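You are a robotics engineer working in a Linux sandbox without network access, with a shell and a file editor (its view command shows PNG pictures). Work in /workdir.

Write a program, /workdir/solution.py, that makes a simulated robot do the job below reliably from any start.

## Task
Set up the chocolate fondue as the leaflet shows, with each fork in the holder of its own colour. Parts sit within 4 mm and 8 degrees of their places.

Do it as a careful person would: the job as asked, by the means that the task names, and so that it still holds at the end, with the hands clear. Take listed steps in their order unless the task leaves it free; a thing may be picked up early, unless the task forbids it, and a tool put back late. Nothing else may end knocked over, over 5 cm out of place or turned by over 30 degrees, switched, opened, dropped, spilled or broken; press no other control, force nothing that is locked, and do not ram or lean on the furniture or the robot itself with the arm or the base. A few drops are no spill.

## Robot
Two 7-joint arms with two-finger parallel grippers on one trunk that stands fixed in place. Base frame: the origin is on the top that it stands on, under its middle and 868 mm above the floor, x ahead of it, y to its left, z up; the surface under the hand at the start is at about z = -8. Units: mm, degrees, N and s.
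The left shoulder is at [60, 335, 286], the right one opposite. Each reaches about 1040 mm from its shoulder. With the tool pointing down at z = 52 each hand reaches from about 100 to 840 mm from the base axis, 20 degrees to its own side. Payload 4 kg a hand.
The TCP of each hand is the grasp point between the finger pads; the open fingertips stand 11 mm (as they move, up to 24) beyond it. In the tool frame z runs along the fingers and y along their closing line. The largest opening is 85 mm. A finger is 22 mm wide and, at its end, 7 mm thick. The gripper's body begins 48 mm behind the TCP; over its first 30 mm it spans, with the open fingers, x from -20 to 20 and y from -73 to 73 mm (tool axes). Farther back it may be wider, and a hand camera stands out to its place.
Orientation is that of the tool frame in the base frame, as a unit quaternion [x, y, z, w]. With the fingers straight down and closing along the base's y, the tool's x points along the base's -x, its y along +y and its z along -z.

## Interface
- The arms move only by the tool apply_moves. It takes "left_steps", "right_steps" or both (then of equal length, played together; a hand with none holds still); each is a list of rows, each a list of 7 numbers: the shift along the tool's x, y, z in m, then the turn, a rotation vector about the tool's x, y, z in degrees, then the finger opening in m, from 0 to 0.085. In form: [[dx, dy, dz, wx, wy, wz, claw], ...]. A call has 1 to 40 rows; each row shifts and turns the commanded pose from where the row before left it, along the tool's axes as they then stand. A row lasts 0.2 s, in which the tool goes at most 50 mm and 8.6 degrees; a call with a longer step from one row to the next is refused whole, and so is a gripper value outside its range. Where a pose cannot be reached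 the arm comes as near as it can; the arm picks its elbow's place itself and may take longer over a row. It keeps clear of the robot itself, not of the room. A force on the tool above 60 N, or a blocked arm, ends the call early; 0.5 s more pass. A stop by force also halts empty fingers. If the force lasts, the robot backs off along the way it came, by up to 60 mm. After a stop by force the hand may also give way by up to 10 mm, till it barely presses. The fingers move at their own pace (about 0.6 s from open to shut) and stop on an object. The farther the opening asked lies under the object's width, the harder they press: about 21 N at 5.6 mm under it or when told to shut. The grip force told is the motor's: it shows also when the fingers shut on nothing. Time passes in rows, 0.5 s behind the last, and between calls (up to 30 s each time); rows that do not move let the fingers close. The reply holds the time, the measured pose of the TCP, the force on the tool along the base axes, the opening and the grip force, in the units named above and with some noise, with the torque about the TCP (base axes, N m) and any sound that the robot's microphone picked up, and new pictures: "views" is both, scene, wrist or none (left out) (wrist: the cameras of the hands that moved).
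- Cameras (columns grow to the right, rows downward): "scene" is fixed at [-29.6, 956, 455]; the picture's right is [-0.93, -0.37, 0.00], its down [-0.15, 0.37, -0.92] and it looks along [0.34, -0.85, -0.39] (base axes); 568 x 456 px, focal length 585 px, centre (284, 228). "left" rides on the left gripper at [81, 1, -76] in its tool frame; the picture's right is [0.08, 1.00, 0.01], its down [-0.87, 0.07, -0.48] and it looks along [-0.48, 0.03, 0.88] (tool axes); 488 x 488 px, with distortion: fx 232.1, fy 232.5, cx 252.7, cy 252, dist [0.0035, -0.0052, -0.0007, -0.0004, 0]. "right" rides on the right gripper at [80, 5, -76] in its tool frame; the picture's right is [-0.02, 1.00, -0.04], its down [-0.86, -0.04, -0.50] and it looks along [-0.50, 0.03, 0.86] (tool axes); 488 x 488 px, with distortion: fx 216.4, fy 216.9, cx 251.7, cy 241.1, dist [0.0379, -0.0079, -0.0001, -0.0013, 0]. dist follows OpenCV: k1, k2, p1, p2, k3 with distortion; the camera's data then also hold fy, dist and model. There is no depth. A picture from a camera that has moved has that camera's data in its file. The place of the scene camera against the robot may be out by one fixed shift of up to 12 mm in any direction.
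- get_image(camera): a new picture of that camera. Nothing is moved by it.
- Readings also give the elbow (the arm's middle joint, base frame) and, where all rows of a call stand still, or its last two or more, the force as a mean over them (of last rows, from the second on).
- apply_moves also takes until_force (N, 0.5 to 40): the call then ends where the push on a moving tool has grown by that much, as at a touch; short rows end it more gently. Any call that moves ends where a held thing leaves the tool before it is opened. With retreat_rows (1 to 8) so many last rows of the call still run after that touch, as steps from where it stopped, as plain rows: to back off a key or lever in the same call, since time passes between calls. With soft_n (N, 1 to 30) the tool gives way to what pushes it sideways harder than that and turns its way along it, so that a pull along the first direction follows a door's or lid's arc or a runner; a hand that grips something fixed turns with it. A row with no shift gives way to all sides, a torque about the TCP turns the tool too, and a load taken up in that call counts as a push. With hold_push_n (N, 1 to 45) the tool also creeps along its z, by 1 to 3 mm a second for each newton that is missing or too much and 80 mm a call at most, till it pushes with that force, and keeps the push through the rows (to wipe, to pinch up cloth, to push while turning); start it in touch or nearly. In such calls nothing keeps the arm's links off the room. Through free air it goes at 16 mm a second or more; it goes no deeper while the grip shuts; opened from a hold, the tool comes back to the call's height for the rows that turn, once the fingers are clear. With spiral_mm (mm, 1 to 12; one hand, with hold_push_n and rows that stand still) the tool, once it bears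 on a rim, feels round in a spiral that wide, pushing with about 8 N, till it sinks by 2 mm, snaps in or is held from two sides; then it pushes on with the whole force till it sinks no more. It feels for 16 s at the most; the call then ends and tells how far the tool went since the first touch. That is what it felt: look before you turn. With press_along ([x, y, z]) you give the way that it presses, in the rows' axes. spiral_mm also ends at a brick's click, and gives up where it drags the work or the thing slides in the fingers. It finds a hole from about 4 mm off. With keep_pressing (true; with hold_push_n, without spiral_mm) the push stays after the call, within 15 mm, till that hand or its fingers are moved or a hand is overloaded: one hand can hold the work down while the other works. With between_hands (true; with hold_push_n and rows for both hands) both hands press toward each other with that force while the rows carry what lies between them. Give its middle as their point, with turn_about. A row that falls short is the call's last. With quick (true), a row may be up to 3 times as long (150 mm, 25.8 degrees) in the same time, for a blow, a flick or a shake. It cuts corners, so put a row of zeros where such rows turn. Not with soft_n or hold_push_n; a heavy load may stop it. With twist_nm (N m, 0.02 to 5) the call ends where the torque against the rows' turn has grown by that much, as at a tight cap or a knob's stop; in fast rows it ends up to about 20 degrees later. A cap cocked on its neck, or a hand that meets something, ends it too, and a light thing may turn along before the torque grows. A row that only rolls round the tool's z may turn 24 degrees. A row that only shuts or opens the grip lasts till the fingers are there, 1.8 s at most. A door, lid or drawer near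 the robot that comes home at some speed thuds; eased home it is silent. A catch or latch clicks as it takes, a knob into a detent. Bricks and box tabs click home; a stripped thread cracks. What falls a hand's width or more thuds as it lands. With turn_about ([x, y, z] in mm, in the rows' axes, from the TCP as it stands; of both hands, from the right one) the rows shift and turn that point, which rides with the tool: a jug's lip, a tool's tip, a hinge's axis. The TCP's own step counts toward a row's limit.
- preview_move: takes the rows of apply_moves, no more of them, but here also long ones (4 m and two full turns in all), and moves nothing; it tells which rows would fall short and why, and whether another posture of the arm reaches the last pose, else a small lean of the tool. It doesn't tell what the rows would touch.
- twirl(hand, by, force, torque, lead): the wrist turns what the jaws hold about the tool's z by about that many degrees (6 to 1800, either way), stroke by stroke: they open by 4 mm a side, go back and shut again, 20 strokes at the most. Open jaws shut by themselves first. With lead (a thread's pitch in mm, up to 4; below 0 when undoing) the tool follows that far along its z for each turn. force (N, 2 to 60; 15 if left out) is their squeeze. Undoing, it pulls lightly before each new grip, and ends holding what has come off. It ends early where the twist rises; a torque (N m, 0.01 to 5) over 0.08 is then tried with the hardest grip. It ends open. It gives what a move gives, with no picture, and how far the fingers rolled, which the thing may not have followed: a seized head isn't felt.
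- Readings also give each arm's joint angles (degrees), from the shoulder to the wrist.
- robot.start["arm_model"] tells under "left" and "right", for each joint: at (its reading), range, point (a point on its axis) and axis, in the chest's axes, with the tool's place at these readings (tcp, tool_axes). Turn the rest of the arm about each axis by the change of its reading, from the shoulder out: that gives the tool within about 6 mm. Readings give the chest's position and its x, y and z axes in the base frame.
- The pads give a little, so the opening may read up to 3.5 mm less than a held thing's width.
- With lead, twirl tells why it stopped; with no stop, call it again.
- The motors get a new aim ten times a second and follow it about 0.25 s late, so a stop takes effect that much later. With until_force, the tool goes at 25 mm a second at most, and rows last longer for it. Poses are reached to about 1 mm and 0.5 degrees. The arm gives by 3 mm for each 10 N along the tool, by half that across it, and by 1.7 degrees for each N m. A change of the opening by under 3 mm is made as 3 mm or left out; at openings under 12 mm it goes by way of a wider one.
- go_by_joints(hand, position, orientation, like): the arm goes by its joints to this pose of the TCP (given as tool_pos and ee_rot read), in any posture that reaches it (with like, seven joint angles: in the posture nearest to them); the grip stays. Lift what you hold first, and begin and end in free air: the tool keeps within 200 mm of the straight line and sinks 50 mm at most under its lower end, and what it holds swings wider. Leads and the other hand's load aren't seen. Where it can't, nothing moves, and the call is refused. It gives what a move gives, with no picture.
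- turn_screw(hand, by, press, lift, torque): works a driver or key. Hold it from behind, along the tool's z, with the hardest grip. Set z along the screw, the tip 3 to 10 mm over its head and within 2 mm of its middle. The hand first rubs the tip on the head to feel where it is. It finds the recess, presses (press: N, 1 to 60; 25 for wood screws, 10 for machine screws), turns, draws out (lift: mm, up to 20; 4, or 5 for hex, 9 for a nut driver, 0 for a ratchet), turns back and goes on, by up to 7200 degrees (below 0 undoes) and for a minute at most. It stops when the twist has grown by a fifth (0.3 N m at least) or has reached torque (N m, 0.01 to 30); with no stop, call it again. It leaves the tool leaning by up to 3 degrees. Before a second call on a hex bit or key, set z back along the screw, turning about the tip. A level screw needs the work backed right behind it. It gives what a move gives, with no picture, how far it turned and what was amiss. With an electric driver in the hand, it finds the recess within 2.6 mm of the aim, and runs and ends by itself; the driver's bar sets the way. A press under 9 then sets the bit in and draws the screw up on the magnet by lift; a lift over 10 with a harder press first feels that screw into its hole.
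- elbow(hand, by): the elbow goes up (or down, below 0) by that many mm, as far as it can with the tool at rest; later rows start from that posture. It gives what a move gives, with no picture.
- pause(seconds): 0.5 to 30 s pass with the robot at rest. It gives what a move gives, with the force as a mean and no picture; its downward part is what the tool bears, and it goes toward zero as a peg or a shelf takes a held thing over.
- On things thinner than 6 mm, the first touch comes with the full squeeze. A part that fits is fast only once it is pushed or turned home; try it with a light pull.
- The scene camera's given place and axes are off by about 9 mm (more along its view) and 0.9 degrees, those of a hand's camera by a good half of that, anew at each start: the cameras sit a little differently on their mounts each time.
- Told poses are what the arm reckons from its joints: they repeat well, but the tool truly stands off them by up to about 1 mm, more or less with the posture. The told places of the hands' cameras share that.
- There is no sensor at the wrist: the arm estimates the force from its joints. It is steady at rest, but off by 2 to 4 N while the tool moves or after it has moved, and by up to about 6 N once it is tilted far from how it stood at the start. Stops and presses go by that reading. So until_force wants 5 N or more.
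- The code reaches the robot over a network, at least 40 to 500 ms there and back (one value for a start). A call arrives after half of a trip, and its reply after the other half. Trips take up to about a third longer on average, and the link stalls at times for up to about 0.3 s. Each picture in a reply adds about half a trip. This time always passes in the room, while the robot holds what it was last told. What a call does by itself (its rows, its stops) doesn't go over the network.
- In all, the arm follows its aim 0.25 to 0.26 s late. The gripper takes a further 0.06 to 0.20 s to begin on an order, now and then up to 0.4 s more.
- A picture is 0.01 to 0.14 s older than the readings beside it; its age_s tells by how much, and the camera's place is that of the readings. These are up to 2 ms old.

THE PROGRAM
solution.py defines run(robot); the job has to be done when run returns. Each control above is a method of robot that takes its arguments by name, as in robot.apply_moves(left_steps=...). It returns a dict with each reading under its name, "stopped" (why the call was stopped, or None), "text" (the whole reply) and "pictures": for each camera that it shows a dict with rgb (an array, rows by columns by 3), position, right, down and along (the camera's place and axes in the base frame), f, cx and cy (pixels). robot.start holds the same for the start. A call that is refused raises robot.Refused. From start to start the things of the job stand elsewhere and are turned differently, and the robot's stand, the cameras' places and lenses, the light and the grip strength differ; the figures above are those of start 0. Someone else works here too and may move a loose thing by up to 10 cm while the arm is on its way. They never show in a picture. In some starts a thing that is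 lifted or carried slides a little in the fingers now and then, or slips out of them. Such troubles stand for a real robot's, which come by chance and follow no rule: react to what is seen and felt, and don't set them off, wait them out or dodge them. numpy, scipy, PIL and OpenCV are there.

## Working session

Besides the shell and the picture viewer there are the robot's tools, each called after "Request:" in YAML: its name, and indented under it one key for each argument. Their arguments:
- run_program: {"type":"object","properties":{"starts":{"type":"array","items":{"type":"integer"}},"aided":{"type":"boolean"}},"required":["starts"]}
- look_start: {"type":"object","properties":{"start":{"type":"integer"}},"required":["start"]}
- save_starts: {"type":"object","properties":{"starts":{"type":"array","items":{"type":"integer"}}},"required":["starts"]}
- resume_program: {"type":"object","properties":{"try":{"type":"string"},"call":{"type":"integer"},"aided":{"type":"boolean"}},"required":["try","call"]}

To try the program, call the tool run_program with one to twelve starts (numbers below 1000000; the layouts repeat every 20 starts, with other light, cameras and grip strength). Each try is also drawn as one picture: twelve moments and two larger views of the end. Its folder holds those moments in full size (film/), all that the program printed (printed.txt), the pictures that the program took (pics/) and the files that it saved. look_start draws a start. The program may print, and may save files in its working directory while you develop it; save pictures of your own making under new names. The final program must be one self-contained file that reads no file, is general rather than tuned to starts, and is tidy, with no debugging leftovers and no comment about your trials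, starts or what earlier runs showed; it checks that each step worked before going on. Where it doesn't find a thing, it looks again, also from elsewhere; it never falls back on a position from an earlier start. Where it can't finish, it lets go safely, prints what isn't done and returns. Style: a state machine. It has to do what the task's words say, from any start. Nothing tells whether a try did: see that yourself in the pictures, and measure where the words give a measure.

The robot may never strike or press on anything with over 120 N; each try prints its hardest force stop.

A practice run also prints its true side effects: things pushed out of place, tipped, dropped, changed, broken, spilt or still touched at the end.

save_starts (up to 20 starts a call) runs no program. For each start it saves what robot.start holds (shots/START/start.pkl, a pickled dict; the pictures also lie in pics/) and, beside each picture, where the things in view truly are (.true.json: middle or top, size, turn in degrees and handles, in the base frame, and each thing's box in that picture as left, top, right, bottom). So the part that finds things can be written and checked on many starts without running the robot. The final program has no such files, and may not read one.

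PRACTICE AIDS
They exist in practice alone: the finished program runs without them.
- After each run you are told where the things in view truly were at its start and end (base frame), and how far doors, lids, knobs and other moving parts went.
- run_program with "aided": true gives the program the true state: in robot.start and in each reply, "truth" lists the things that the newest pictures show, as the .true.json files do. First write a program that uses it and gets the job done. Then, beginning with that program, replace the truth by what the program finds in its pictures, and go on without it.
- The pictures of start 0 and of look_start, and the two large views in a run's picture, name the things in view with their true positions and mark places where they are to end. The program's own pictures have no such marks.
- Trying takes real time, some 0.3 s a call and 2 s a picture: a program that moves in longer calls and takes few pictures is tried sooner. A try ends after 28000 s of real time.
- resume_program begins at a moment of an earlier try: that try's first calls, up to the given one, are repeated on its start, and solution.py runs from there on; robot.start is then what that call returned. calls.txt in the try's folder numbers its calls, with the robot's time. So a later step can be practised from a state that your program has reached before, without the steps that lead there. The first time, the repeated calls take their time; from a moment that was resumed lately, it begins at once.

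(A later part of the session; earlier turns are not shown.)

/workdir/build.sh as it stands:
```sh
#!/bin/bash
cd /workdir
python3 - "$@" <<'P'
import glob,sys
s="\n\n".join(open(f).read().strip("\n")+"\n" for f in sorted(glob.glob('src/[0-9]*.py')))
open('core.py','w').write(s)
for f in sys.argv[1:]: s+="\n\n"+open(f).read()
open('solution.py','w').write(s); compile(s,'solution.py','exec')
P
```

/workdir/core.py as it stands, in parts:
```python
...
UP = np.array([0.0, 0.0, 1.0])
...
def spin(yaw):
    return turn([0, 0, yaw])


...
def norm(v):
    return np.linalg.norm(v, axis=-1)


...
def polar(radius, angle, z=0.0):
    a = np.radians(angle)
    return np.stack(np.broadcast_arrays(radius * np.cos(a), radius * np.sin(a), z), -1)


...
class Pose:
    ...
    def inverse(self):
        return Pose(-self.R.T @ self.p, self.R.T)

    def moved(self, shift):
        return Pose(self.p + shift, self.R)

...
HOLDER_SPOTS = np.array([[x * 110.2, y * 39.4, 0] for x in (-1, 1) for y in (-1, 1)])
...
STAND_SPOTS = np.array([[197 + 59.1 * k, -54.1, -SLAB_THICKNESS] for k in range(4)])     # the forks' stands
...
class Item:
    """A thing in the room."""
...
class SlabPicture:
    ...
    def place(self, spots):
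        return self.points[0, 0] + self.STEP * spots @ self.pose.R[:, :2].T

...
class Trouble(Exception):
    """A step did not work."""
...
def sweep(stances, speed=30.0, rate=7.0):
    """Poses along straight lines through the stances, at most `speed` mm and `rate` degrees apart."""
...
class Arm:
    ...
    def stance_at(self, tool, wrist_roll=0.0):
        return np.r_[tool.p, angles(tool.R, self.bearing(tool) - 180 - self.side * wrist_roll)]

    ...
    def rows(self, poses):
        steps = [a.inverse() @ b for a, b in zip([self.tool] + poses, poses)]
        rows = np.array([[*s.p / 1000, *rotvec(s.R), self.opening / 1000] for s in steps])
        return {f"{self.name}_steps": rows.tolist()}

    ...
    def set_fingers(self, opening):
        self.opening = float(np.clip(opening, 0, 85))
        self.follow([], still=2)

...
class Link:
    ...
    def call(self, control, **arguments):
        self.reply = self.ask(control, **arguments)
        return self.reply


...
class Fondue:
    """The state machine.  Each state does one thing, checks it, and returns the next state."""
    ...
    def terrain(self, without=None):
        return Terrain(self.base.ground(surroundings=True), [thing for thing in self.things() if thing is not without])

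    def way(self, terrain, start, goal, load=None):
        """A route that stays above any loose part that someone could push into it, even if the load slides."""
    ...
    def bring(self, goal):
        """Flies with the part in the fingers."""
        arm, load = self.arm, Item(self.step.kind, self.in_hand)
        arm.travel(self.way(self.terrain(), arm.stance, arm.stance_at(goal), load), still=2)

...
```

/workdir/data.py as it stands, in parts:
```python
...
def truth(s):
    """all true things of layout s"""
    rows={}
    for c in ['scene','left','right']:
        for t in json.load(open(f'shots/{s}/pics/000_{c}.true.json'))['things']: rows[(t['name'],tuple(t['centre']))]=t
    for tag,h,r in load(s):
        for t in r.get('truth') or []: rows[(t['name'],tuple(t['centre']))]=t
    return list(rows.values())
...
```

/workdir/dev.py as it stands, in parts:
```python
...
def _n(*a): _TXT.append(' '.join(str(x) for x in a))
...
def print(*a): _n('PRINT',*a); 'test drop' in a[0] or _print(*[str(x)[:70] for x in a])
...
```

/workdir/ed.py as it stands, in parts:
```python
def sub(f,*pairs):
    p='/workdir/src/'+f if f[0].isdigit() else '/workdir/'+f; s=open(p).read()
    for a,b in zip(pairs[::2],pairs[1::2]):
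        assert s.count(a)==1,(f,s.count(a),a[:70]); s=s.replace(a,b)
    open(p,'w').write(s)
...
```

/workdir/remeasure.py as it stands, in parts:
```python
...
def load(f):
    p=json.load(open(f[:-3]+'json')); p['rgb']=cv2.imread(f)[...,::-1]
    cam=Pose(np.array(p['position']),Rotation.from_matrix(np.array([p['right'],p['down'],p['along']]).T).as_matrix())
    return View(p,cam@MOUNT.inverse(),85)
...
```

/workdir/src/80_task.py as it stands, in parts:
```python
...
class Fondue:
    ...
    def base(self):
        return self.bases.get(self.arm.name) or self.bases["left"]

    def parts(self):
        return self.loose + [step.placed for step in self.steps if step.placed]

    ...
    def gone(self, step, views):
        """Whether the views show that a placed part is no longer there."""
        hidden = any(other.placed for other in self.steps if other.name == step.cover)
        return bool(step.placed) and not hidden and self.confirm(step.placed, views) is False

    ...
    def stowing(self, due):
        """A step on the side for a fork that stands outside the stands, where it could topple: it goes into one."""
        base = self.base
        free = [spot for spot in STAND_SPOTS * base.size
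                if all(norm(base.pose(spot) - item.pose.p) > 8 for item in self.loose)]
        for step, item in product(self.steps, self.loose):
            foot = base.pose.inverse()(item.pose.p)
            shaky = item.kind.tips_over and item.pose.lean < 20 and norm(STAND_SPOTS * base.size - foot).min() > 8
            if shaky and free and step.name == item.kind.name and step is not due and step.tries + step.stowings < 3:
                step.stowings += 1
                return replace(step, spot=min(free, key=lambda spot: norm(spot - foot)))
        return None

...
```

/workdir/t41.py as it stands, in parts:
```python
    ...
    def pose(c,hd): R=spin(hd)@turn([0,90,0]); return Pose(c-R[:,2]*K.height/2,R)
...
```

```bash
cd /workdir && python3 rep.py 032 | cut -c1-330; for s in 0 2 5 7 10 15 18 19; do echo "--- $s"; grep -E "FAKE|SLID|confirm pot v[34]|PRINT|INSPECT |== pot release|== .* fork release" runs/032_start$s/log.txt | cut -c1-130; done; python3 - <<'P'
import pickle
T=pickle.load(open('/workdir/truth.pkl','rb'))
print([t for t in T[15] if 'glass' in str(t)])
P
```

```text
032_start0 forks 2.9/2 3.0/2 2.6/2 3.5/2 | SLIP flame ring/lift#119 z70; slide pot ring/carry#254 [-1  1  3] tilt5; slide pot ring/seat#258 [ 0 -1 -4] tilt0; slide pot/carry#275 [2 1 2] tilt2
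032_start10 forks 3.1/2 2.9/2 3.6/3 2.7/2 | slide yellow fork/seat#361 [ 3  1 -1] tilt0
032_start15 forks 3.3/2 3.2/2 3.9/2 2.5/3 | slide flame ring/carry#122 [-1 -1  1] tilt3; slide pot/lift#240 [1 1 4] tilt5; slide pot/seat#246 [-1 -1 -4] tilt2
032_start18 forks 3.3/2 3.0/2 3.0/2 2.3/2 | slide burner cup/carry#80 [-3 -1  6] tilt2; SLIP fuel tub/lift#98 z86; slide green fork/carry#411 [-2  0 -2] tilt3
032_start19 forks 146.5/0 87.7/0 205.7/0 264.9/0 | slide flame ring/carry#123 [ 2 -2  0] tilt1
032_start2 forks 2.2/2 3.1/2 3.8/2 3.1/2 | slide burner cup/carry#80 [-1  0  5] tilt0; slide pot/carry#249 [-1  0  4] tilt4; slide pot/seat#297 [2 1 2] tilt0
032_start5 forks 2.7/2 3.1/2 0.8/0 2.6/1 | 
032_start7 forks 3.1/2 2.8/2 2.7/2 2.2/2 | 
--- 0
PRINT flame ring: it slipped out of the fingers
FAKE TURN
== pot release t=685.7
   confirm pot v4 sup 0.76 n 782 d [-0.7 0.2 0.6] -> [282.3 75.1 100.8] lean 1.2 yaw -83.3 mid [282.9 74.8 134.3]
FAKE SLIDE 39 -2.3
   hold sup 0.86 n 51 SLID d [0.2 -0.2 37.5] rot [0.1 1.4 0.0] -> [317.9 191.8 61.9] lean 1.6 yaw 138.4
== red fork release t=782.4
FAKE SLIDE 19 -1.5
== yellow fork release t=843.3
FAKE SLIDE 27 2.7
   hold sup 0.87 n 38 SLID d [-7.7 0.8 25.6] rot [-0.3 -3.4 -0.0] -> [244.2 -41.7 60.6] lean 3.4 yaw -116.7
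== green fork release t=914.9
FAKE SLIDE 12 1.6
== blue fork release t=978.6
   confirm pot v4 sup 0.76 n 782 d [0.0 -0.0 -0.0] -> [282.3 75.1 100.8] lean 1.2 yaw -83.5 mid [282.9 74.7 134.2]
== red fork release t=1040.0
   confirm pot v4 sup 0.76 n 784 d [-0.1 0.0 -0.0] -> [282.2 75.1 100.8] lean 1.2 yaw -83.4 mid [282.9 74.7 134.2]
PRINT The fondue is set up.
--- 2
FAKE TURN
== pot release t=623.1
   INSPECT pot mid [297.6 94.9 132.5] lean 0
== pot release t=705.1
   INSPECT pot mid [297.6 94.9 132.5] lean 0
FAKE SLIDE 10 1.0
== red fork release t=811.9
FAKE SLIDE 22 -2.0
== yellow fork release t=875.8
FAKE SLIDE 28 2.6
   hold sup 1.00 n 38 SLID d [-7.9 0.2 27.8] rot [-0.0 -3.3 -0.0] -> [257.1 8.3 58.4] lean 3.1 yaw -115.8
== green fork release t=944.9
FAKE SLIDE 36 -3.0
   hold sup 0.78 n 50 SLID d [3.6 -0.3 36.0] rot [0.1 2.7 0.0] -> [335.7 17.4 59.0] lean 2.7 yaw -100.7
== blue fork release t=1019.8
== blue fork release t=1050.8
   confirm pot v4 sup 0.67 n 779 d [-0.2 -0.5 -0.4] -> [296.8 124.8 98.5] lean 0.3 yaw -83.2 mid [296.8 124.9 131.7]
== yellow fork release t=1113.3
   confirm pot v4 sup 0.69 n 780 d [0.0 -0.1 0.0] -> [296.8 124.7 98.5] lean 0.3 yaw -83.2 mid [296.8 124.9 131.7]
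PRINT The fondue is set up.
--- 5
   INSPECT leg mid [354.0 -32.4 66.1] lean 0
FAKE TURN
== pot release t=722.2
   confirm pot v4 sup 0.75 n 774 d [1.3 1.0 1.1] -> [295.9 -25.7 94.1] lean 0.6 yaw -88.2 mid [295.6 -25.8 125.9]
== pot release t=794.2
   confirm pot v4 sup 0.77 n 774 d [-0.0 0.5 -1.1] -> [295.7 -25.2 94.1] lean 0.5 yaw -95.8 mid [295.5 -25.3 125.9]
FAKE SLIDE 39 -2.5
   hold sup 0.72 n 53 SLID d [5.1 0.1 37.6] rot [-0.1 1.9 -0.0] -> [341.9 74.2 56.4] lean 1.8 yaw -35.7
== red fork release t=952.3
== red fork release t=998.7
FAKE SLIDE 17 -2.5
== yellow fork release t=1107.1
== yellow fork release t=1157.6
FAKE SLIDE 17 2.0
== green fork release t=1228.8
FAKE SLIDE 16 2.0
== blue fork release t=1308.4
   confirm pot v4 sup 0.77 n 768 d [0.5 -0.2 0.5] -> [296.2 -25.3 94.6] lean 0.7 yaw -96.0 mid [295.9 -25.1 126.4]
PRINT The fondue is set up.
--- 7
PRINT The burner cup may have moved.
   INSPECT burner cup mid [236.4 287.4 17.1] lean 0
FAKE TURN
== pot release t=623.0
   confirm pot v4 sup 0.70 n 706 d [0.0 0.3 0.3] -> [298.3 94.1 100.6] lean 0.2 yaw -81.9 mid [298.4 94.0 133.4]
== pot release t=674.1
   confirm pot v4 sup 0.72 n 704 d [0.3 -0.1 0.3] -> [298.1 94.5 100.6] lean 0.2 yaw -91.2 mid [298.1 94.4 133.3]
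FAKE SLIDE 8 1.0
== red fork release t=754.7
== red fork release t=783.5
== red fork release t=812.6
FAKE SLIDE 8 -0.9
== yellow fork release t=870.0
FAKE SLIDE 35 -1.8
   hold sup 0.83 n 54 SLID d [2.6 0.3 35.2] rot [-0.1 1.0 0.0] -> [260.9 -13.7 61.1] lean 0.8 yaw 74.9
== green fork release t=945.4
FAKE SLIDE 28 2.2
   hold sup 0.79 n 42 SLID d [-9.7 -0.3 26.1] rot [0.1 -2.3 -0.0] -> [341.3 -16.9 61.0] lean 2.7 yaw 14.6
== blue fork release t=1009.1
   confirm pot v4 sup 0.72 n 740 d [-0.1 0.1 0.0] -> [298.0 94.6 100.6] lean 0.3 yaw -91.2 mid [298.1 94.4 133.4]
PRINT The fondue is set up.
--- 10
PRINT The leg may have moved.
   INSPECT leg mid [258.1 162.1 56.0] lean 0
FAKE TURN
== pot release t=601.5
   confirm pot v4 sup 0.72 n 791 d [-1.4 1.3 1.4] -> [264.6 -25.9 103.6] lean 1.0 yaw -78.2 mid [264.7 -26.5 136.9]
== pot release t=655.6
   confirm pot v4 sup 0.74 n 790 d [-0.4 0.2 0.3] -> [265.4 -26.5 103.7] lean 0.6 yaw -82.7 mid [265.1 -26.7 137.1]
FAKE SLIDE 13 1.0
== red fork release t=741.6
FAKE SLIDE 34 2.7
   hold sup 0.67 n 58 SLID d [2.8 -0.5 34.3] rot [0.2 -1.4 -0.0] -> [212.4 84.3 62.8] lean 1.3 yaw 5.2
== yellow fork release t=863.7
FAKE SLIDE 13 -1.3
== green fork release t=914.3
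== green fork release t=944.1
FAKE SLIDE 13 -1.1
== blue fork release t=996.1
== blue fork release t=1029.7
   confirm pot v4 sup 0.71 n 790 d [0.1 0.0 -0.1] -> [265.5 -26.5 103.6] lean 0.7 yaw -82.8 mid [265.2 -26.7 137.0]
== blue fork release t=1106.9
   INSPECT blue fork mid [229.8 -228.9 83.0] lean 0
== red fork release t=1167.1
== blue fork release t=1222.2
   confirm pot v4 sup 0.72 n 790 d [0.0 -0.0 -0.1] -> [265.5 -26.5 103.5] lean 0.7 yaw -82.8 mid [265.2 -26.7 136.9]
PRINT The fondue is set up.
--- 15
FAKE TURN
== pot release t=556.3
   confirm pot v4 sup 0.79 n 759 d [1.5 2.1 -0.5] -> [289.3 81.4 96.3] lean 1.0 yaw -91.4 mid [289.1 81.9 127.9]
== pot release t=612.0
   confirm pot v4 sup 0.79 n 755 d [-0.1 -0.1 0.5] -> [291.2 81.2 96.3] lean 1.0 yaw -84.8 mid [290.8 81.5 127.9]
FAKE SLIDE 6 0.7
== red fork release t=680.9
FAKE SLIDE 38 -2.2
   hold sup 0.91 n 43 SLID d [2.7 -0.7 36.4] rot [0.3 2.2 0.0] -> [242.7 187.1 58.5] lean 2.2 yaw 170.2
== yellow fork release t=745.1
FAKE SLIDE 38 -3.3
   hold sup 0.89 n 47 SLID d [6.6 -0.5 36.9] rot [0.2 2.6 -0.0] -> [257.2 -29.3 58.0] lean 2.5 yaw -54.5
== green fork release t=809.2
FAKE SLIDE 7 -1.5
   hold sup 0.91 n 32 SLID d [-0.8 0.8 5.6] rot [-0.3 -1.0 -0.0] -> [335.8 -20.5 57.1] lean 1.0 yaw 5.2
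== blue fork release t=883.4
   confirm pot v4 sup 0.78 n 755 d [-0.0 0.0 -0.0] -> [291.2 81.2 96.2] lean 0.8 yaw -84.8 mid [290.8 81.5 127.8]
== blue fork release t=963.1
   INSPECT blue fork mid [256.6 -110.2 76.8] lean 0
== red fork release t=1012.8
== blue fork release t=1077.3
== blue fork release t=1112.2
   confirm pot v4 sup 0.78 n 755 d [-0.0 -0.0 -0.0] -> [291.2 81.2 96.2] lean 0.9 yaw -84.8 mid [290.8 81.5 127.8]
PRINT The fondue is set up.
--- 18
   hold sup 0.92 n 76 SLID d [-2.9 -0.3 5.2] rot [0.1 0.0 -0.0] -> [274.8 -31.5 25.0] lean 0.2 yaw -119.7
PRINT fuel tub: it slipped out of the fingers
FAKE TURN
== pot release t=702.1
   confirm pot v4 sup 0.76 n 794 d [0.4 0.4 0.2] -> [276.0 -31.7 101.9] lean 0.5 yaw -80.7 mid [275.9 -31.9 134.4]
== pot release t=766.7
   confirm pot v4 sup 0.79 n 800 d [-0.2 -0.0 0.2] -> [276.3 -32.2 101.9] lean 0.4 yaw -89.1 mid [276.1 -32.4 134.4]
FAKE SLIDE 11 0.9
== red fork release t=860.5
FAKE SLIDE 12 -2.1
== yellow fork release t=934.9
== yellow fork release t=981.9
FAKE SLIDE 29 -2.4
   hold sup 0.91 n 53 SLID d [6.9 -0.4 24.6] rot [0.2 1.1 -0.0] -> [236.8 -138.9 63.1] lean 1.1 yaw 135.6
== green fork release t=1054.7
FAKE SLIDE 12 -1.1
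   hold sup 0.82 n 44 SLID d [2.4 0.1 10.4] rot [-0.1 -0.4 -0.0] -> [315.0 -138.4 62.1] lean 0.3 yaw -14.2
== blue fork release t=1126.1
== blue fork release t=1161.9
   confirm pot v4 sup 0.77 n 800 d [0.0 0.0 -0.1] -> [276.3 -32.2 101.9] lean 0.5 yaw -89.1 mid [276.1 -32.4 134.3]
== green fork release t=1301.8
   INSPECT green fork mid [224.5 -224.4 81.8] lean 0
== red fork release t=1367.4
== green fork release t=1427.2
   confirm pot v4 sup 0.78 n 767 d [0.0 0.1 -0.1] -> [276.3 -32.0 101.8] lean 0.5 yaw -89.2 mid [276.0 -31.9 134.2]
PRINT The fondue is set up.
--- 19
   INSPECT leg mid [239.6 101.1 74.2] lean 0
FAKE TURN
== pot release t=607.3
   INSPECT pot mid [279.6 22.6 138.6] lean 0
   INSPECT pot ring mid [276.7 52.8 114.7] lean 0
   INSPECT pot ring mid [130.2 270.9 -5.5] lean 72
   INSPECT pot ring mid [450.5 -66.6 51.7] lean 54
   INSPECT pot ring mid [369.0 53.5 30.1] lean 59
PRINT pot ring: neither hand could get hold of it
   INSPECT pot ring mid [145.1 290.4 25.4] lean 54
   INSPECT pot ring mid [449.6 -44.9 48.0] lean 53
   INSPECT pot ring mid [150.0 361.1 68.5] lean 69
   INSPECT pot ring mid [148.6 261.4 48.8] lean 74
   INSPECT pot ring mid [454.1 -90.1 60.1] lean 59
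   INSPECT pot ring mid [152.1 307.3 50.8] lean 66
PRINT pot ring: not found
PRINT Not done: pot ring, pot, red fork, yellow fork, green fork, blue fork
[{'name': 'juice glass', 'centre': [195.0, 582.0, 37.0], 'size': [68.0, 68.0, 88.0], 'yaw': 107.0, 'tilt': 0, 'foot_top_z': [-7.0, 81.0]}, {'name': 'juice glass', 'centre': [202.0, 686.0, 37.0], 'size': [68.0, 68.0, 88.0], 'yaw': 95.0, 'tilt': 0, 'foot_top_z': [-7.0, 81.0]}]
```

```bash
cd /workdir && awk '/FAKE TURN/{f=1} f' runs/032_start19/log.txt | grep -v -E "^  #|base seen" | cut -c1-150 | head -50
```

```text
FAKE TURN
== pot seat t=597.9
     TRUE chocolate pot [277.0, 26.0, 139.0] z [104.0, 173.0] tilt 1 yaw -91.0
   hold sup 0.68 n 109  d [-0.1 -2.0 -0.1] rot [0.6 -0.0 -0.0] -> [276.8 53.1 104.5] lean 0.3 yaw -90.6
  part rel target [-1.5 0.2 -0.8] lean 0.3 yaw 0.2
== pot release t=607.3
== pot verify t=613.2
     TRUE chocolate pot [277.0, 26.0, 138.0] z [105.0, 172.0] tilt 0 yaw -91.0
   confirm pot v1 sup 0.77 n 178 False
   INSPECT pot mid [279.6 22.6 138.6] lean 0
     TRUE chocolate pot [277.0, 26.0, 138.0] z [105.0, 172.0] tilt 0 yaw -91.0
     TRUE chocolate pot [277.0, 26.0, 138.0] z [105.0, 172.0] tilt 0 yaw -91.0
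     TRUE chocolate pot [277.0, 26.0, 138.0] z [105.0, 172.0] tilt 0 yaw -91.0
     TRUE chocolate pot [277.0, 26.0, 138.0] z [105.0, 172.0] tilt 0 yaw -91.0
   standing pot 0.69 [276.6 53.3 104.5] lean 0.5 yaw -90.6
   fallen pot 0.22 lead 0.391 @[326.1 -42.2 150.0] lean 24.2 [-0.41 -0.00 0.91]
   INSPECTED ('[276.1 23.9 137.9]', 0.5, '', '[-0.01 -0.00 1.00]')
   confirm pot ring v1 sup 0.36 n 56 False
== pot audit t=632.3
     TRUE chocolate pot [277.0, 26.0, 138.0] z [105.0, 172.0] tilt 0 yaw -91.0
     TRUE chocolate pot [277.0, 26.0, 138.0] z [105.0, 172.0] tilt 0 yaw -91.0
     TRUE chocolate pot [277.0, 26.0, 138.0] z [105.0, 172.0] tilt 0 yaw -91.0
     TRUE chocolate pot [277.0, 26.0, 138.0] z [105.0, 172.0] tilt 0 yaw -91.0
   confirm flame ring v4 sup 0.00 n 0 None
   confirm pot ring v4 sup 0.63 n 228 False
   confirm pot ring v4 sup 0.63 n 228 False
   INSPECT pot ring mid [276.7 52.8 114.7] lean 0
     TRUE chocolate pot [277.0, 26.0, 138.0] z [105.0, 172.0] tilt 0 yaw -91.0
     TRUE chocolate pot [277.0, 26.0, 138.0] z [105.0, 172.0] tilt 0 yaw -91.0
     TRUE chocolate pot [277.0, 26.0, 138.0] z [105.0, 172.0] tilt 0 yaw -91.0
     TRUE chocolate pot [277.0, 26.0, 138.0] z [105.0, 172.0] tilt 0 yaw -91.0
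   fallen pot ring 0.50 lead 0.675 @[402.4 170.0 69.0] lean 74.0 [0.96 0.11 0.28]
   INSPECTED False
== pot choose t=677.3
== pot ring search t=677.3
   confirm pot v6 sup 0.76 n 909 d [-0.2 -0.5 -0.2] -> [276.4 52.8 104.3] lean 0.3 yaw -90.5 mid [276.4 52.7 137.8]
   fallen pot ring 0.53 lead 0.816 @[130.2 270.9 -5.5] lean 72.2 [-0.95 -0.11 0.31]
   INSPECT pot ring mid [130.2 270.9 -5.5] lean 72
     TRUE pot ring [274.0, 45.0, 115.0] z [111.0, 119.0] tilt 0 yaw 157.0
     TRUE pot ring [274.0, 45.0, 115.0] z [111.0, 119.0] tilt 0 yaw 157.0
     TRUE pot ring [274.0, 45.0, 115.0] z [111.0, 119.0] tilt 0 yaw 157.0
     TRUE pot ring [274.0, 45.0, 115.0] z [111.0, 119.0] tilt 0 yaw 157.0
   fallen pot ring 0.43 lead 0.677 @[146.7 269.5 50.7] lean 74.5 [-0.96 -0.12 0.27]
   INSPECTED False
   confirm red fork v6 sup 0.84 n 427 d [-1.0 -0.2 -0.2] -> [251.0 -209.8 6.1] lean 0.1 yaw 0.1 mid [251.1 -209.9 83.4]
   confirm yellow fork v6 sup 0.95 n 453 d [-0.0 -0.9 -0.2] -> [264.6 -328.5 6.4] lean 0.2 yaw -0.0 mid [264.8 -328.3 83.7]
   confirm green fork v6 sup 0.87 n 362 d [-0.3 0.0 -0.3] -> [243.8 -150.6 6.2] lean 0.3 yaw 0.2 mid [244.1 -150.7 83.5]
   confirm blue fork v6 sup 0.88 n 425 d [-0.9 -0.5 -0.2] -> [257.2 -268.7 6.2] lean 0.3 yaw 0.0 mid [257.6 -268.9 83.5]
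   fallen pot ring 0.61 lead 0.238 @[450.5 -66.6 51.7] lean 54.0 [0.80 0.12 0.59]
   INSPECT pot ring mid [450.5 -66.6 51.7] lean 54
```

```bash
cd /workdir && python3 - <<'P'
from ed import *
sub('80_task.py','''        hidden = any(other.placed for other in self.steps if other.name == step.cover)
''','''        hidden = any(norm((item.pose.p - self.base.pose.p)[:2]) < item.kind.radius + step.kind.radius
                     for item in self.parts() if item.kind.name == step.cover)
''',
'''        for step, item in product(self.steps, self.loose):
            foot = base.pose.inverse()(item.pose.p)
            shaky = item.kind.tips_over and item.pose.lean < 20 and norm(STAND_SPOTS * base.size - foot).min() > 8
''','''        holes = np.concatenate([STAND_SPOTS, HOLDER_SPOTS]) * base.size
        for step, item in product(self.steps, self.loose):
            foot = base.pose.inverse()(item.pose.p)
            shaky = item.kind.tips_over and item.pose.lean < 20 and norm(holes - foot).min() > 8
''')
P
cat exp6.py; cat rep.py
```

```text
# drop some parts once on their way, then let the program recover; sometimes force a shove
_carry0=Fondue.carry
def _carry(self):
    if self.step.name not in _ST['drops']: return _carry0(self)
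    _ST['drops'].remove(self.step.name); arm=self.arm; rng=_ST['rng']; _ST['shove']=_ST.get('force') and rng.random()<.4
    goal = self.plan.place.moved((self.step.entry + 32) * UP) @ self.in_hand.inverse()
    poses=sweep([arm.stance]+self.way(self.terrain(), arm.stance, arm.stance_at(goal), Item(self.step.kind, self.in_hand)))[:37]
    k=int(rng.integers(0,int(.6*len(poses))+1)); rows=arm.rows(poses[:k+3])
    for r in list(rows.values())[0][k:]: r[6]=min(arm.gap+14,85)/1000
    self.link.call('apply_moves',**rows,views='none'); _n('DROP',self.step.name,k,len(poses)); arm.set_fingers(0)
    raise Trouble('test drop')
Fondue.carry=_carry
_choose0=Fondue.choose
def _choose(self):
    if _ST.pop('shove',0) and not self.missing():
        self.loose.sort(key=lambda i:-i.inspections); _n('FORCED SHOVE'); return self.shove
    return _choose0(self)
Fondue.choose=_choose
_run=run
def run(robot):
    rng=_ST['rng']=np.random.default_rng(int(np.sum(robot.start['pictures']['scene']['rgb'][:50]))); _ST['force']=FORCE
    _ST['drops']=[f'leg {rng.integers(1,4)}',str(rng.choice(COLOURS))+' fork']+[str(x) for x in rng.permutation(['burner cup','fuel tub','flame ring','pot ring'])[:3]]; _ST['most']=19; _run(robot)
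FORCE=False
"""rep.py RUN..: slides, slips, final offsets"""
from off import *
import sys,glob
NM=lambda st:{'burner cup':'cup','fuel tub':'fuel','pot':'chocolate pot'}.get(st,st.replace('fork','dip').rstrip(' 123'))
for d in sorted(sum((glob.glob(f'runs/{a}*') for a in sys.argv[1:]),[])):
    D=pickle.load(open(d+'/log.pkl','rb')); p,R,s=D['bases']['left']; b=Pose(p,R); ref=None; o=[]; last={}; lastc=None
    for step,state,h,e in D['log']:
        tool=Pose(np.array(e[h+'_tool_pos']),Rotation.from_quat(e[h+'_ee_rot']).as_matrix())
        if e['stopped'] and 'left the tool' in e['stopped']: o.append(f"SLIP {step}/{state}#{e['n']} z{tool.p[2]:.0f}"); ref=None
        if not e['pictures']: continue
        for t in e.get('truth') or []: last[t['name']]=t
        T=[t for t in e.get('truth') or [] if step and NM(step) in t['name'] and 'centre' in t]
        if not T: continue
        t=min(T,key=lambda t:norm(tool.p-t['centre'])); c=tool.inverse()(t['centre'])
        if state=='grasp': ref=c
        elif state in('lift','carry','seat') and ref is not None and norm(c-ref)>2.5: o.append(f"slide {step}/{state}#{e['n']} {(c-ref).round().astype(int)} tilt{t['tilt']}"); ref=c
    f=[]
    for c in COLOURS:
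        t=last.get(c+' dipping fork')
        if t:
            l=b.inverse()(np.array(t['centre'])); f.append(f"{norm(np.abs(l[:2])-np.abs(HOLDER_SPOTS[0,:2])*s):.1f}/{t['tilt']}")
    print(d[5:],'forks',' '.join(f),'|','; '.join(o))
```

```bash
cd /workdir && cat > exp9.py <<'P'
# drop parts late on their way or over their seats; the pot also early
_carry0=Fondue.carry
def _carry(self):
    rng=_ST['rng']
    if self.step.name not in _ST['drops']:
        out=_carry0(self)
        if self.step.name=='pot' and not self.step.tries: self.target=self.target@Pose(np.zeros(3),spin(rng.choice([-7.5,7.5]))); _n('FAKE TURN')
        return out
    _ST['drops'].remove(self.step.name); arm=self.arm
    goal = self.plan.place.moved((self.step.entry + 32) * UP+polar(rng.uniform(0,12),rng.uniform(0,360))) @ self.in_hand.inverse()
    if self.step.name in _ST['drops']:
        poses=sweep([arm.stance]+self.way(self.terrain(), arm.stance, arm.stance_at(goal), Item(self.step.kind, self.in_hand)))[:37]
        k=int(rng.integers(0,int(.5*len(poses))+1)); rows=arm.rows(poses[:k+3])
        for r in list(rows.values())[0][k:]: r[6]=min(arm.gap+14,85)/1000
        self.link.call('apply_moves',**rows,views='none'); _n('DROP',self.step.name,k,len(poses))
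    else:
        self.bring(goal); arm.set_fingers(arm.gap+14); _n('DROP',self.step.name,'over seat')
    raise Trouble('test drop')
Fondue.carry=_carry
_run=run
def run(robot):
    rng=_ST['rng']=np.random.default_rng(int(np.sum(robot.start['pictures']['scene']['rgb'][:50])))
    _ST['drops']=['pot','pot']+[str(x) for x in rng.permutation(['burner cup','fuel tub','flame ring','pot ring'])[:1]]; _ST['most']=14; _run(robot)
P
./build.sh dev.py exp9.py; awk 'length>120' core.py
```

```text
(no output)
```

Request:
run_program:
  starts: [1,3,4,6,8,12,16,19]
  aided: true

```text
start 1: the program ran to its end; ended at 2030 s after 1121 calls; force stops 0; side effects: none; picture: runs/033_start1/film.png
truly, at the start (base frame, mm): burner cup middle [207.0, 242.0, 15.0], turned 83.0 degrees; fuel paste tub middle [203.0, 497.0, 13.0], turned 36.0 degrees; flame ring middle [191.0, 373.0, 11.0], turned 109.0 degrees; iron leg middle [261.0, 229.0, 51.0], turned -85.0 degrees; iron leg middle [314.0, 234.0, 51.0], turned -143.0 degrees; iron leg middle [366.0, 220.0, 51.0], turned -175.0 degrees; pot ring middle [312.0, 370.0, 18.0], turned 128.0 degrees; chocolate pot middle [345.0, -201.0, 35.0], turned -21.0 degrees; green dipping fork middle [237.0, -138.0, 77.0], turned -85.0 degrees; red dipping fork middle [242.0, -196.0, 77.0], turned 99.0 degrees; blue dipping fork middle [248.0, -254.0, 77.0], turned -85.0 degrees; yellow dipping fork middle [253.0, -312.0, 77.0], turned -85.0 degrees; leaflet middle [569.0, 93.0, 123.0], turned -83.0 degrees; granite base middle [272.0, 60.0, 30.0], turned -85.0 degrees; fondue board middle [291.0, 62.0, 16.0], turned -85.0 degrees; citrus press lever middle [595.0, 642.0, 317.0], turned to -0.0 degrees (shut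 0.0, open 65.0)
truly, at the end (base frame, mm): burner cup middle [273.0, 63.0, 32.0], turned 74.0 degrees; fuel paste tub middle [274.0, 64.0, 40.0], turned 52.0 degrees; flame ring middle [271.0, 65.0, 66.0], turned 30.0 degrees; iron leg middle [261.0, 230.0, 51.0], turned -85.0 degrees; iron leg middle [315.0, 235.0, 51.0], turned -143.0 degrees; iron leg middle [367.0, 221.0, 51.0], turned -175.0 degrees; pot ring middle [312.0, 371.0, 18.0], turned 128.0 degrees; chocolate pot middle [345.0, -200.0, 35.0], turned -21.0 degrees; green dipping fork middle [237.0, -137.0, 77.0], turned -85.0 degrees; red dipping fork middle [243.0, -195.0, 77.0], turned 99.0 degrees; blue dipping fork middle [248.0, -253.0, 77.0], turned -85.0 degrees; yellow dipping fork middle [253.0, -311.0, 77.0], turned -85.0 degrees; juice glass middle [185.0, 665.0, 31.0], turned 95.0 degrees; orange half middle [293.0, 746.0, 20.0], turned 95.0 degrees; raclette pan middle [278.0, 875.0, 1.0], turned 5.0 degrees
truly, parts that move: citrus press lever turns from 0 (shut) to 65 (open) degrees: -0 at the start, -0 to -0 on the way, -0 at the end; nutcracker lever turns from 0 (shut) to 62 (open) degrees: -0 at the start, -0 to -0 on the way, -0 at the end; oat flaker crank turns from 0 (shut) to 360 (open) degrees: 0 at the start, 0 to 0 on the way, 0 at the end
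The flame ring may have moved.
flame ring: it did not go all the way in
flame ring: it did not go all the way in
flame ring: it did not go all the way in
flame ring: it did not go all the way in
flame ring: it did not go all the way in
flame ring: it did not go all the way in
flame ring: it did not go all the way in
flame ring: it did not go all the way in
flame ring: it did not go all the way in
Not done: flame ring, leg 1, leg 2, leg 3, pot ring, pot, red fork, ye

start 3: the program ran to its end; ended at 1482 s after 536 calls; force stops 0; side effects: none; picture: runs/033_start3/film.png
truly, at the start (base frame, mm): burner cup middle [209.0, 231.0, 17.0], turned -128.0 degrees; fuel paste tub middle [234.0, 310.0, 20.0], turned 6.0 degrees; flame ring middle [174.0, 390.0, 13.0], turned 96.0 degrees; iron leg middle [291.0, 194.0, 52.0], turned 72.0 degrees; iron leg middle [316.0, 217.0, 52.0], turned 25.0 degrees; iron leg middle [375.0, 201.0, 52.0], turned -176.0 degrees; pot ring middle [345.0, 306.0, 19.0], turned -97.0 degrees; chocolate pot middle [332.0, -297.0, 36.0], turned -121.0 degrees; green dipping fork middle [227.0, -159.0, 78.0], turned -88.0 degrees; red dipping fork middle [229.0, -216.0, 78.0], turned -88.0 degrees; blue dipping fork middle [232.0, -273.0, 78.0], turned -88.0 degrees; yellow dipping fork middle [234.0, -329.0, 78.0], turned -88.0 degrees; nutcracker lever middle [632.0, 345.0, 207.0], turned to -0.0 degrees (shut 0.0, open 62.0); leaflet middle [580.0, -3.0, 126.0], turned -83.0 degrees; granite base middle [272.0, 31.0, 32.0], turned -88.0 degrees; fondue board middle [291.0, 32.0, 18.0], turned -88.0 degrees
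truly, at the end (base frame, mm): burner cup middle [272.0, 32.0, 34.0], turned -43.0 degrees; fuel paste tub middle [271.0, 32.0, 41.0], turned 9.0 degrees; flame ring middle [272.0, 32.0, 55.0], turned -92.0 degrees; iron leg middle [241.0, 81.0, 69.0], turned 89.0 degrees; iron leg middle [331.0, 34.0, 69.0], turned -32.0 degrees; iron leg middle [245.0, -21.0, 69.0], turned -83.0 degrees; pot ring middle [268.0, 39.0, 108.0], turned 32.0 degrees; chocolate pot middle [274.0, 5.0, 131.0], turned -89.0 degrees; green dipping fork middle [242.0, -75.0, 95.0], turned -147.0 degrees; red dipping fork middle [308.0, 141.0, 95.0], turned -151.0 degrees; blue dipping fork middle [311.0, -73.0, 95.0], turned 19.0 degrees; yellow dipping fork middle [230.0, 133.0, 95.0], turned 80.0 degrees; raclette pan middle [127.0, 838.0, 4.0], turned 2.0 degrees; juice glass middle [218.0, 640.0, 36.0], turned 92.0 degrees; raclette pan middle [225.0, 841.0, 4.0], turned 2.0 degrees; orange half middle [331.0, 713.0, 24.0], turned 92.0 degrees
truly, parts that move: nutcracker lever turns from 0 (shut) to 62 (open) degrees: -0 at the start, -0 to -0 on the way, -0 at the end; citrus press lever turns from 0 (shut) to 65 (open) degrees: -0 at the start, -0 to -0 on the way, -0 at the end; oat flaker crank turns from 0 (shut) to 360 (open) degrees: 0 at the start, 0 to 0 on the way, 0 at the end
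burner cup: it slipped out of the fingers
burner cup: it slipped out of the fingers
burner cup: it slipped out of the fingers
The fondue is set up.

start 4: the program ran to its end; ended at 1235 s after 553 calls; force stops 0; side effects: none; picture: runs/033_start4/film.png
truly, at the start (base frame, mm): burner cup middle [198.0, 294.0, 15.0], turned -102.0 degrees; fuel paste tub middle [231.0, 194.0, 19.0], turned 67.0 degrees; flame ring middle [287.0, 350.0, 12.0], turned -168.0 degrees; iron leg middle [305.0, 116.0, 52.0], turned 5.0 degrees; iron leg middle [340.0, 152.0, 52.0], turned -21.0 degrees; iron leg middle [420.0, 116.0, 52.0], turned 158.0 degrees; pot ring middle [342.0, 238.0, 18.0], turned 151.0 degrees; chocolate pot middle [447.0, -394.0, 36.0], turned 111.0 degrees; green dipping fork middle [259.0, -255.0, 79.0], turned -85.0 degrees; red dipping fork middle [264.0, -314.0, 79.0], turned -85.0 degrees; blue dipping fork middle [268.0, -373.0, 79.0], turned -85.0 degrees; yellow dipping fork middle [273.0, -433.0, 79.0], turned -85.0 degrees; nutcracker lever middle [639.0, 276.0, 185.0], turned to -0.0 degrees (shut 0.0, open 62.0); leaflet middle [571.0, -17.0, 123.0], turned -84.0 degrees; citrus press lever middle [631.0, 526.0, 330.0], turned to -0.0 degrees (shut 0.0, open 65.0); granite base middle [297.0, -52.0, 31.0], turned -85.0 degrees
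truly, at the end (base frame, mm): burner cup middle [297.0, -52.0, 33.0], turned -53.0 degrees; fuel paste tub middle [297.0, -53.0, 41.0], turned 13.0 degrees; flame ring middle [296.0, -53.0, 56.0], turned 50.0 degrees; iron leg middle [262.0, -1.0, 70.0], turned 10.0 degrees; iron leg middle [359.0, -47.0, 70.0], turned -75.0 degrees; iron leg middle [271.0, -108.0, 70.0], turned 73.0 degrees; pot ring middle [307.0, -52.0, 112.0], turned -85.0 degrees; chocolate pot middle [299.0, -79.0, 135.0], turned -86.0 degrees; green dipping fork middle [264.0, -167.0, 97.0], turned 129.0 degrees; blue dipping fork middle [343.0, -159.0, 97.0], turned -67.0 degrees; raclette pan middle [118.0, 747.0, 1.0], turned 5.0 degrees
truly, parts that move: nutcracker lever turns from 0 (shut) to 62 (open) degrees: -0 at the start, -0 to -0 on the way, -0 at the end; citrus press lever turns from 0 (shut) to 65 (open) degrees: -0 at the start, -0 to -0 on the way, -0 at the end; linen drawer slides from 0 (shut) to 361 (open) mm: 0 at the start, 0 to 0 on the way, 0 at the end; fondue fork drawer slides from 0 (shut) to 361 (open) mm: 0 at the start, 0 to 0 on the way, 0 at the end; oat flaker crank turns from 0 (shut) to 360 (open) degrees: 0 at the start, 0 to 0 on the way, 0 at the end; nut mill crank turns from 0 (shut) to 360 (open) degrees: 0 at the start, 0 to 0 on the way, 0 at the end
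The pot may have moved.
The fondue is set up.

start 6: the program ran to its end; ended at 1510 s after 590 calls; force stops 0; side effects: none; picture: runs/033_start6/film.png
truly, at the start (base frame, mm): burner cup middle [223.0, 223.0, 20.0], turned 101.0 degrees; fuel paste tub middle [280.0, 261.0, 24.0], turned -137.0 degrees; flame ring middle [359.0, 398.0, 17.0], turned -161.0 degrees; iron leg middle [319.0, 164.0, 55.0], turned -111.0 degrees; iron leg middle [357.0, 191.0, 55.0], turned -91.0 degrees; iron leg middle [391.0, 174.0, 55.0], turned -130.0 degrees; pot ring middle [379.0, 286.0, 23.0], turned -95.0 degrees; chocolate pot middle [319.0, -399.0, 40.0], turned -37.0 degrees; green dipping fork middle [216.0, -174.0, 81.0], turned -95.0 degrees; red dipping fork middle [211.0, -230.0, 81.0], turned -95.0 degrees; blue dipping fork middle [206.0, -287.0, 81.0], turned -95.0 degrees; yellow dipping fork middle [201.0, -343.0, 81.0], turned -95.0 degrees; citrus press lever middle [706.0, 525.0, 322.0], turned to -0.0 degrees (shut 0.0, open 65.0); nutcracker lever middle [682.0, 276.0, 216.0], turned to -0.0 degrees (shut 0.0, open 62.0); leaflet middle [564.0, -47.0, 129.0], turned -94.0 degrees; orange half middle [413.0, 519.0, 27.0], turned 85.0 degrees
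truly, at the end (base frame, mm): iron leg middle [343.0, 5.0, 72.0], turned -141.0 degrees; iron leg middle [250.0, -38.0, 72.0], turned 60.0 degrees; pot ring middle [292.0, 9.0, 111.0], turned -95.0 degrees; chocolate pot middle [282.0, -16.0, 134.0], turned -94.0 degrees; green dipping fork middle [239.0, -90.0, 98.0], turned -71.0 degrees; red dipping fork middle [333.0, 113.0, 98.0], turned -144.0 degrees; blue dipping fork middle [310.0, -98.0, 98.0], turned -161.0 degrees; yellow dipping fork middle [256.0, 121.0, 98.0], turned -69.0 degrees
truly, parts that move: citrus press lever turns from 0 (shut) to 65 (open) degrees: -0 at the start, -0 to -0 on the way, -0 at the end; nutcracker lever turns from 0 (shut) to 62 (open) degrees: -0 at the start, -0 to -0 on the way, -0 at the end; oat flaker crank turns from 0 (shut) to 360 (open) degrees: 0 at the start, 0 to 0 on the way, 0 at the end; linen drawer slides from 0 (shut) to 361 (open) mm: 0 at the start, 0 to 0 on the way, 0 at the end; fondue fork drawer slides from 0 (shut) to 361 (open) mm: 0 at the start, 0 to 0 on the way, 0 at the end
The fondue is set up.

start 8: the program ran to its end; ended at 1953 s after 824 calls; force stops 0; side effects: none; picture: runs/033_start8/film.png
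truly, at the start (base frame, mm): burner cup middle [210.0, 111.0, 15.0], turned -80.0 degrees; fuel paste tub middle [180.0, 204.0, 19.0], turned -81.0 degrees; flame ring middle [167.0, 341.0, 12.0], turned -156.0 degrees; iron leg middle [297.0, 102.0, 50.0], turned -163.0 degrees; iron leg middle [331.0, 139.0, 50.0], turned 98.0 degrees; iron leg middle [397.0, 103.0, 50.0], turned 55.0 degrees; pot ring middle [331.0, 235.0, 18.0], turned -83.0 degrees; chocolate pot middle [385.0, -274.0, 35.0], turned 128.0 degrees; green dipping fork middle [267.0, -248.0, 76.0], turned -83.0 degrees; red dipping fork middle [273.0, -304.0, 76.0], turned -83.0 degrees; blue dipping fork middle [280.0, -361.0, 76.0], turned -83.0 degrees; yellow dipping fork middle [287.0, -417.0, 76.0], turned -83.0 degrees; nutcracker lever middle [631.0, 288.0, 217.0], turned to -0.0 degrees (shut 0.0, open 62.0); leaflet middle [587.0, -99.0, 124.0], turned -90.0 degrees; granite base middle [295.0, -55.0, 30.0], turned -83.0 degrees; fondue board middle [314.0, -52.0, 16.0], turned -83.0 degrees
truly, at the end (base frame, mm): burner cup middle [295.0, -53.0, 32.0], turned -122.0 degrees; fuel paste tub middle [294.0, -54.0, 39.0], turned -15.0 degrees; flame ring middle [295.0, -54.0, 53.0], turned -128.0 degrees; iron leg middle [260.0, -8.0, 67.0], turned -141.0 degrees; iron leg middle [354.0, -48.0, 67.0], turned 45.0 degrees; iron leg middle [272.0, -108.0, 67.0], turned -89.0 degrees; pot ring middle [292.0, -62.0, 106.0], turned 157.0 degrees; chocolate pot middle [298.0, -79.0, 129.0], turned -83.0 degrees; green dipping fork middle [268.0, -165.0, 93.0], turned 44.0 degrees; red dipping fork middle [318.0, 57.0, 93.0], turned -46.0 degrees; blue dipping fork middle [343.0,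 -154.0, 93.0], turned -121.0 degrees; yellow dipping fork middle [243.0, 48.0, 93.0], turned 119.0 degrees
truly, parts that move: nutcracker lever turns from 0 (shut) to 62 (open) degrees: -0 at the start, -0 to -0 on the way, -0 at the end; citrus press lever turns from 0 (shut) to 65 (open) degrees: -0 at the start, -0 to -0 on the way, -0 at the end; oat flaker crank turns from 0 (shut) to 360 (open) degrees: 0 at the start, 0 to 0 on the way, 0 at the end
The yellow fork may have moved.
yellow fork: neither hand could get hold of it
yellow fork: neither hand could get hold of it
The fondue is set up.

start 12: the program ran to its end; ended at 1054 s after 479 calls; force stops 0; side effects: none; picture: runs/033_start12/film.png
truly, at the start (base frame, mm): burner cup middle [229.0, 210.0, 19.0], turned 32.0 degrees; fuel paste tub middle [246.0, 276.0, 22.0], turned -179.0 degrees; flame ring middle [237.0, 348.0, 15.0], turned -150.0 degrees; iron leg middle [276.0, 176.0, 53.0], turned -31.0 degrees; iron leg middle [337.0, 208.0, 53.0], turned 108.0 degrees; iron leg middle [376.0, 187.0, 53.0], turned 148.0 degrees; pot ring middle [344.0, 313.0, 21.0], turned -43.0 degrees; chocolate pot middle [390.0, -262.0, 38.0], turned -95.0 degrees; green dipping fork middle [284.0, -168.0, 78.0], turned -83.0 degrees; red dipping fork middle [290.0, -223.0, 78.0], turned -83.0 degrees; blue dipping fork middle [297.0, -279.0, 78.0], turned -83.0 degrees; yellow dipping fork middle [303.0, -334.0, 78.0], turned -83.0 degrees; nutcracker lever middle [643.0, 364.0, 202.0], turned to -0.0 degrees (shut 0.0, open 62.0); citrus press lever middle [620.0, 613.0, 325.0], turned to -0.0 degrees (shut 0.0, open 65.0); granite base middle [312.0, 22.0, 33.0],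 turned -83.0 degrees; fondue board middle [331.0, 24.0, 20.0], turned -83.0 degrees
truly, at the end (base frame, mm): burner cup middle [313.0, 23.0, 35.0], turned -20.0 degrees; fuel paste tub middle [313.0, 22.0, 43.0], turned 97.0 degrees; flame ring middle [313.0, 22.0, 56.0], turned -128.0 degrees; iron leg middle [290.0, -30.0, 70.0], turned -8.0 degrees; iron leg middle [370.0, 29.0, 70.0], turned 129.0 degrees; iron leg middle [278.0, 69.0, 70.0], turned 170.0 degrees; pot ring middle [321.0, 24.0, 108.0], turned -83.0 degrees; chocolate pot middle [316.0, -3.0, 130.0], turned -82.0 degrees; green dipping fork middle [285.0, -86.0, 95.0], turned 134.0 degrees; red dipping fork middle [335.0, 127.0, 95.0], turned -151.0 degrees; blue dipping fork middle [364.0, -78.0, 95.0], turned -61.0 degrees; yellow dipping fork middle [261.0, 123.0, 95.0], turned 103.0 degrees; raclette pan middle [102.0, 814.0, 6.0], turned 7.0 degrees; raclette pan middle [199.0, 826.0, 6.0], turned 7.0 degrees; juice glass middle [209.0, 624.0, 36.0], turned 97.0 degrees; orange half middle [315.0, 707.0, 26.0], turned 97.0 degrees
truly, parts that move: nutcracker lever turns from 0 (shut) to 62 (open) degrees: -0 at the start, -0 to -0 on the way, -0 at the end; citrus press lever turns from 0 (shut) to 65 (open) degrees: -0 at the start, -0 to -0 on the way, -0 at the end; nut mill crank turns from 0 (shut) to 360 (open) degrees: 0 at the start, 0 to 0 on the way, 0 at the end
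The fondue is set up.

start 16: the program ran to its end; ended at 1117 s after 523 calls; force stops 0; side effects: none; picture: runs/033_start16/film.png
truly, at the start (base frame, mm): burner cup middle [267.0, 338.0, 19.0], turned -81.0 degrees; fuel paste tub middle [258.0, 454.0, 23.0], turned -176.0 degrees; flame ring middle [323.0, 432.0, 16.0], turned -33.0 degrees; iron leg middle [289.0, 209.0, 55.0], turned 61.0 degrees; iron leg middle [353.0, 198.0, 55.0], turned 106.0 degrees; iron leg middle [417.0, 229.0, 55.0], turned -142.0 degrees; pot ring middle [382.0, 332.0, 22.0], turned -41.0 degrees; chocolate pot middle [452.0, -314.0, 40.0], turned 12.0 degrees; green dipping fork middle [255.0, -153.0, 82.0], turned -90.0 degrees; red dipping fork middle [255.0, -211.0, 82.0], turned -90.0 degrees; blue dipping fork middle [255.0, -269.0, 82.0], turned -90.0 degrees; yellow dipping fork middle [254.0, -327.0, 82.0], turned -90.0 degrees; granite base middle [309.0, 41.0, 35.0], turned -90.0 degrees; leaflet middle [581.0, 41.0, 128.0], turned -89.0 degrees; fondue board middle [329.0, 41.0, 20.0], turned -90.0 degrees; orange half middle [396.0, 559.0, 26.0], turned 90.0 degrees
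truly, at the end (base frame, mm): burner cup middle [309.0, 42.0, 37.0], turned -165.0 degrees; fuel paste tub middle [310.0, 43.0, 45.0], turned 93.0 degrees; flame ring middle [310.0, 42.0, 59.0], turned -138.0 degrees; iron leg middle [370.0, 41.0, 73.0], turned 95.0 degrees; iron leg middle [279.0, 94.0, 73.0], turned 120.0 degrees; iron leg middle [279.0, -11.0, 73.0], turned 135.0 degrees; pot ring middle [305.0, 49.0, 114.0], turned 30.0 degrees; chocolate pot middle [308.0, 14.0, 136.0], turned -91.0 degrees; green dipping fork middle [267.0, -68.0, 100.0], turned 120.0 degrees; red dipping fork middle [348.0, 152.0, 100.0], turned -59.0 degrees; blue dipping fork middle [345.0, -66.0, 100.0], turned -135.0 degrees; yellow dipping fork middle [269.0, 152.0, 100.0], turned 88.0 degrees; juice glass middle [281.0, 651.0, 38.0], turned 90.0 degrees
truly, parts that move: citrus press lever turns from 0 (shut) to 65 (open) degrees: -0 at the start, -0 to -0 on the way, -0 at the end; nutcracker lever turns from 0 (shut) to 62 (open) degrees: -0 at the start, -0 to -0 on the way, -0 at the end; oat flaker crank turns from 0 (shut) to 360 (open) degrees: 0 at the start, 0 to 0 on the way, 0 at the end
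The fondue is set up.

start 19: the program ran to its end; ended at 1201 s after 531 calls; force stops 0; side effects: none; picture: runs/033_start19/film.png
truly, at the start (base frame, mm): burner cup middle [187.0, 449.0, 19.0], turned 27.0 degrees; fuel paste tub middle [186.0, 225.0, 23.0], turned -123.0 degrees; flame ring middle [282.0, 468.0, 15.0], turned 31.0 degrees; iron leg middle [244.0, 223.0, 56.0], turned -163.0 degrees; iron leg middle [291.0, 220.0, 56.0], turned -171.0 degrees; iron leg middle [390.0, 223.0, 56.0], turned 24.0 degrees; pot ring middle [299.0, 350.0, 22.0], turned 83.0 degrees; chocolate pot middle [368.0, -216.0, 40.0], turned 129.0 degrees; green dipping fork middle [245.0, -151.0, 83.0], turned -84.0 degrees; red dipping fork middle [252.0, -210.0, 83.0], turned -84.0 degrees; blue dipping fork middle [259.0, -269.0, 83.0], turned -84.0 degrees; yellow dipping fork middle [265.0, -328.0, 83.0], turned -84.0 degrees; citrus press lever middle [589.0, 641.0, 323.0], turned to -0.0 degrees (shut 0.0, open 65.0); nutcracker lever middle [608.0, 392.0, 190.0], turned to -0.0 degrees (shut 0.0, open 62.0); leaflet middle [565.0, 48.0, 127.0], turned -81.0 degrees; granite base middle [277.0, 52.0, 35.0], turned -84.0 degrees
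truly, at the end (base frame, mm): burner cup middle [277.0, 51.0, 37.0], turned 59.0 degrees; flame ring middle [277.0, 52.0, 59.0], turned -83.0 degrees; iron leg middle [338.0, 59.0, 73.0], turned 157.0 degrees; pot ring middle [273.0, 45.0, 115.0], turned 157.0 degrees; chocolate pot middle [280.0, 24.0, 138.0], turned -84.0 degrees; green dipping fork middle [252.0, -61.0, 101.0], turned 153.0 degrees; blue dipping fork middle [332.0, -54.0, 101.0], turned -168.0 degrees; juice glass middle [178.0, 654.0, 40.0], turned 96.0 degrees; orange half middle [284.0, 740.0, 26.0], turned 96.0 degrees; raclette pan middle [169.0, 856.0, 5.0], turned 6.0 degrees; raclette pan middle [72.0, 845.0, 5.0], turned 6.0 degrees; raclette pan middle [266.0, 867.0, 5.0], turned 6.0 degrees; orange half middle [293.0, 657.0, 26.0], turned 96.0 degrees
truly, parts that move: citrus press lever turns from 0 (shut) to 65 (open) degrees: -0 at the start, -0 to -0 on the way, -0 at the end; nutcracker lever turns from 0 (shut) to 62 (open) degrees: -0 at the start, -0 to -0 on the way, -0 at the end; nut mill crank turns from 0 (shut) to 360 (open) degrees: 0 at the start, 0 to 0 on the way, 0 at the end; oat flaker crank turns from 0 (shut) to 360 (open) degrees: 0 at the start, 0 to 0 on the way, 0 at the end
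pot ring: stopped in row 5 (right hand): the held thing left the tool;
The fondue is set up.
```

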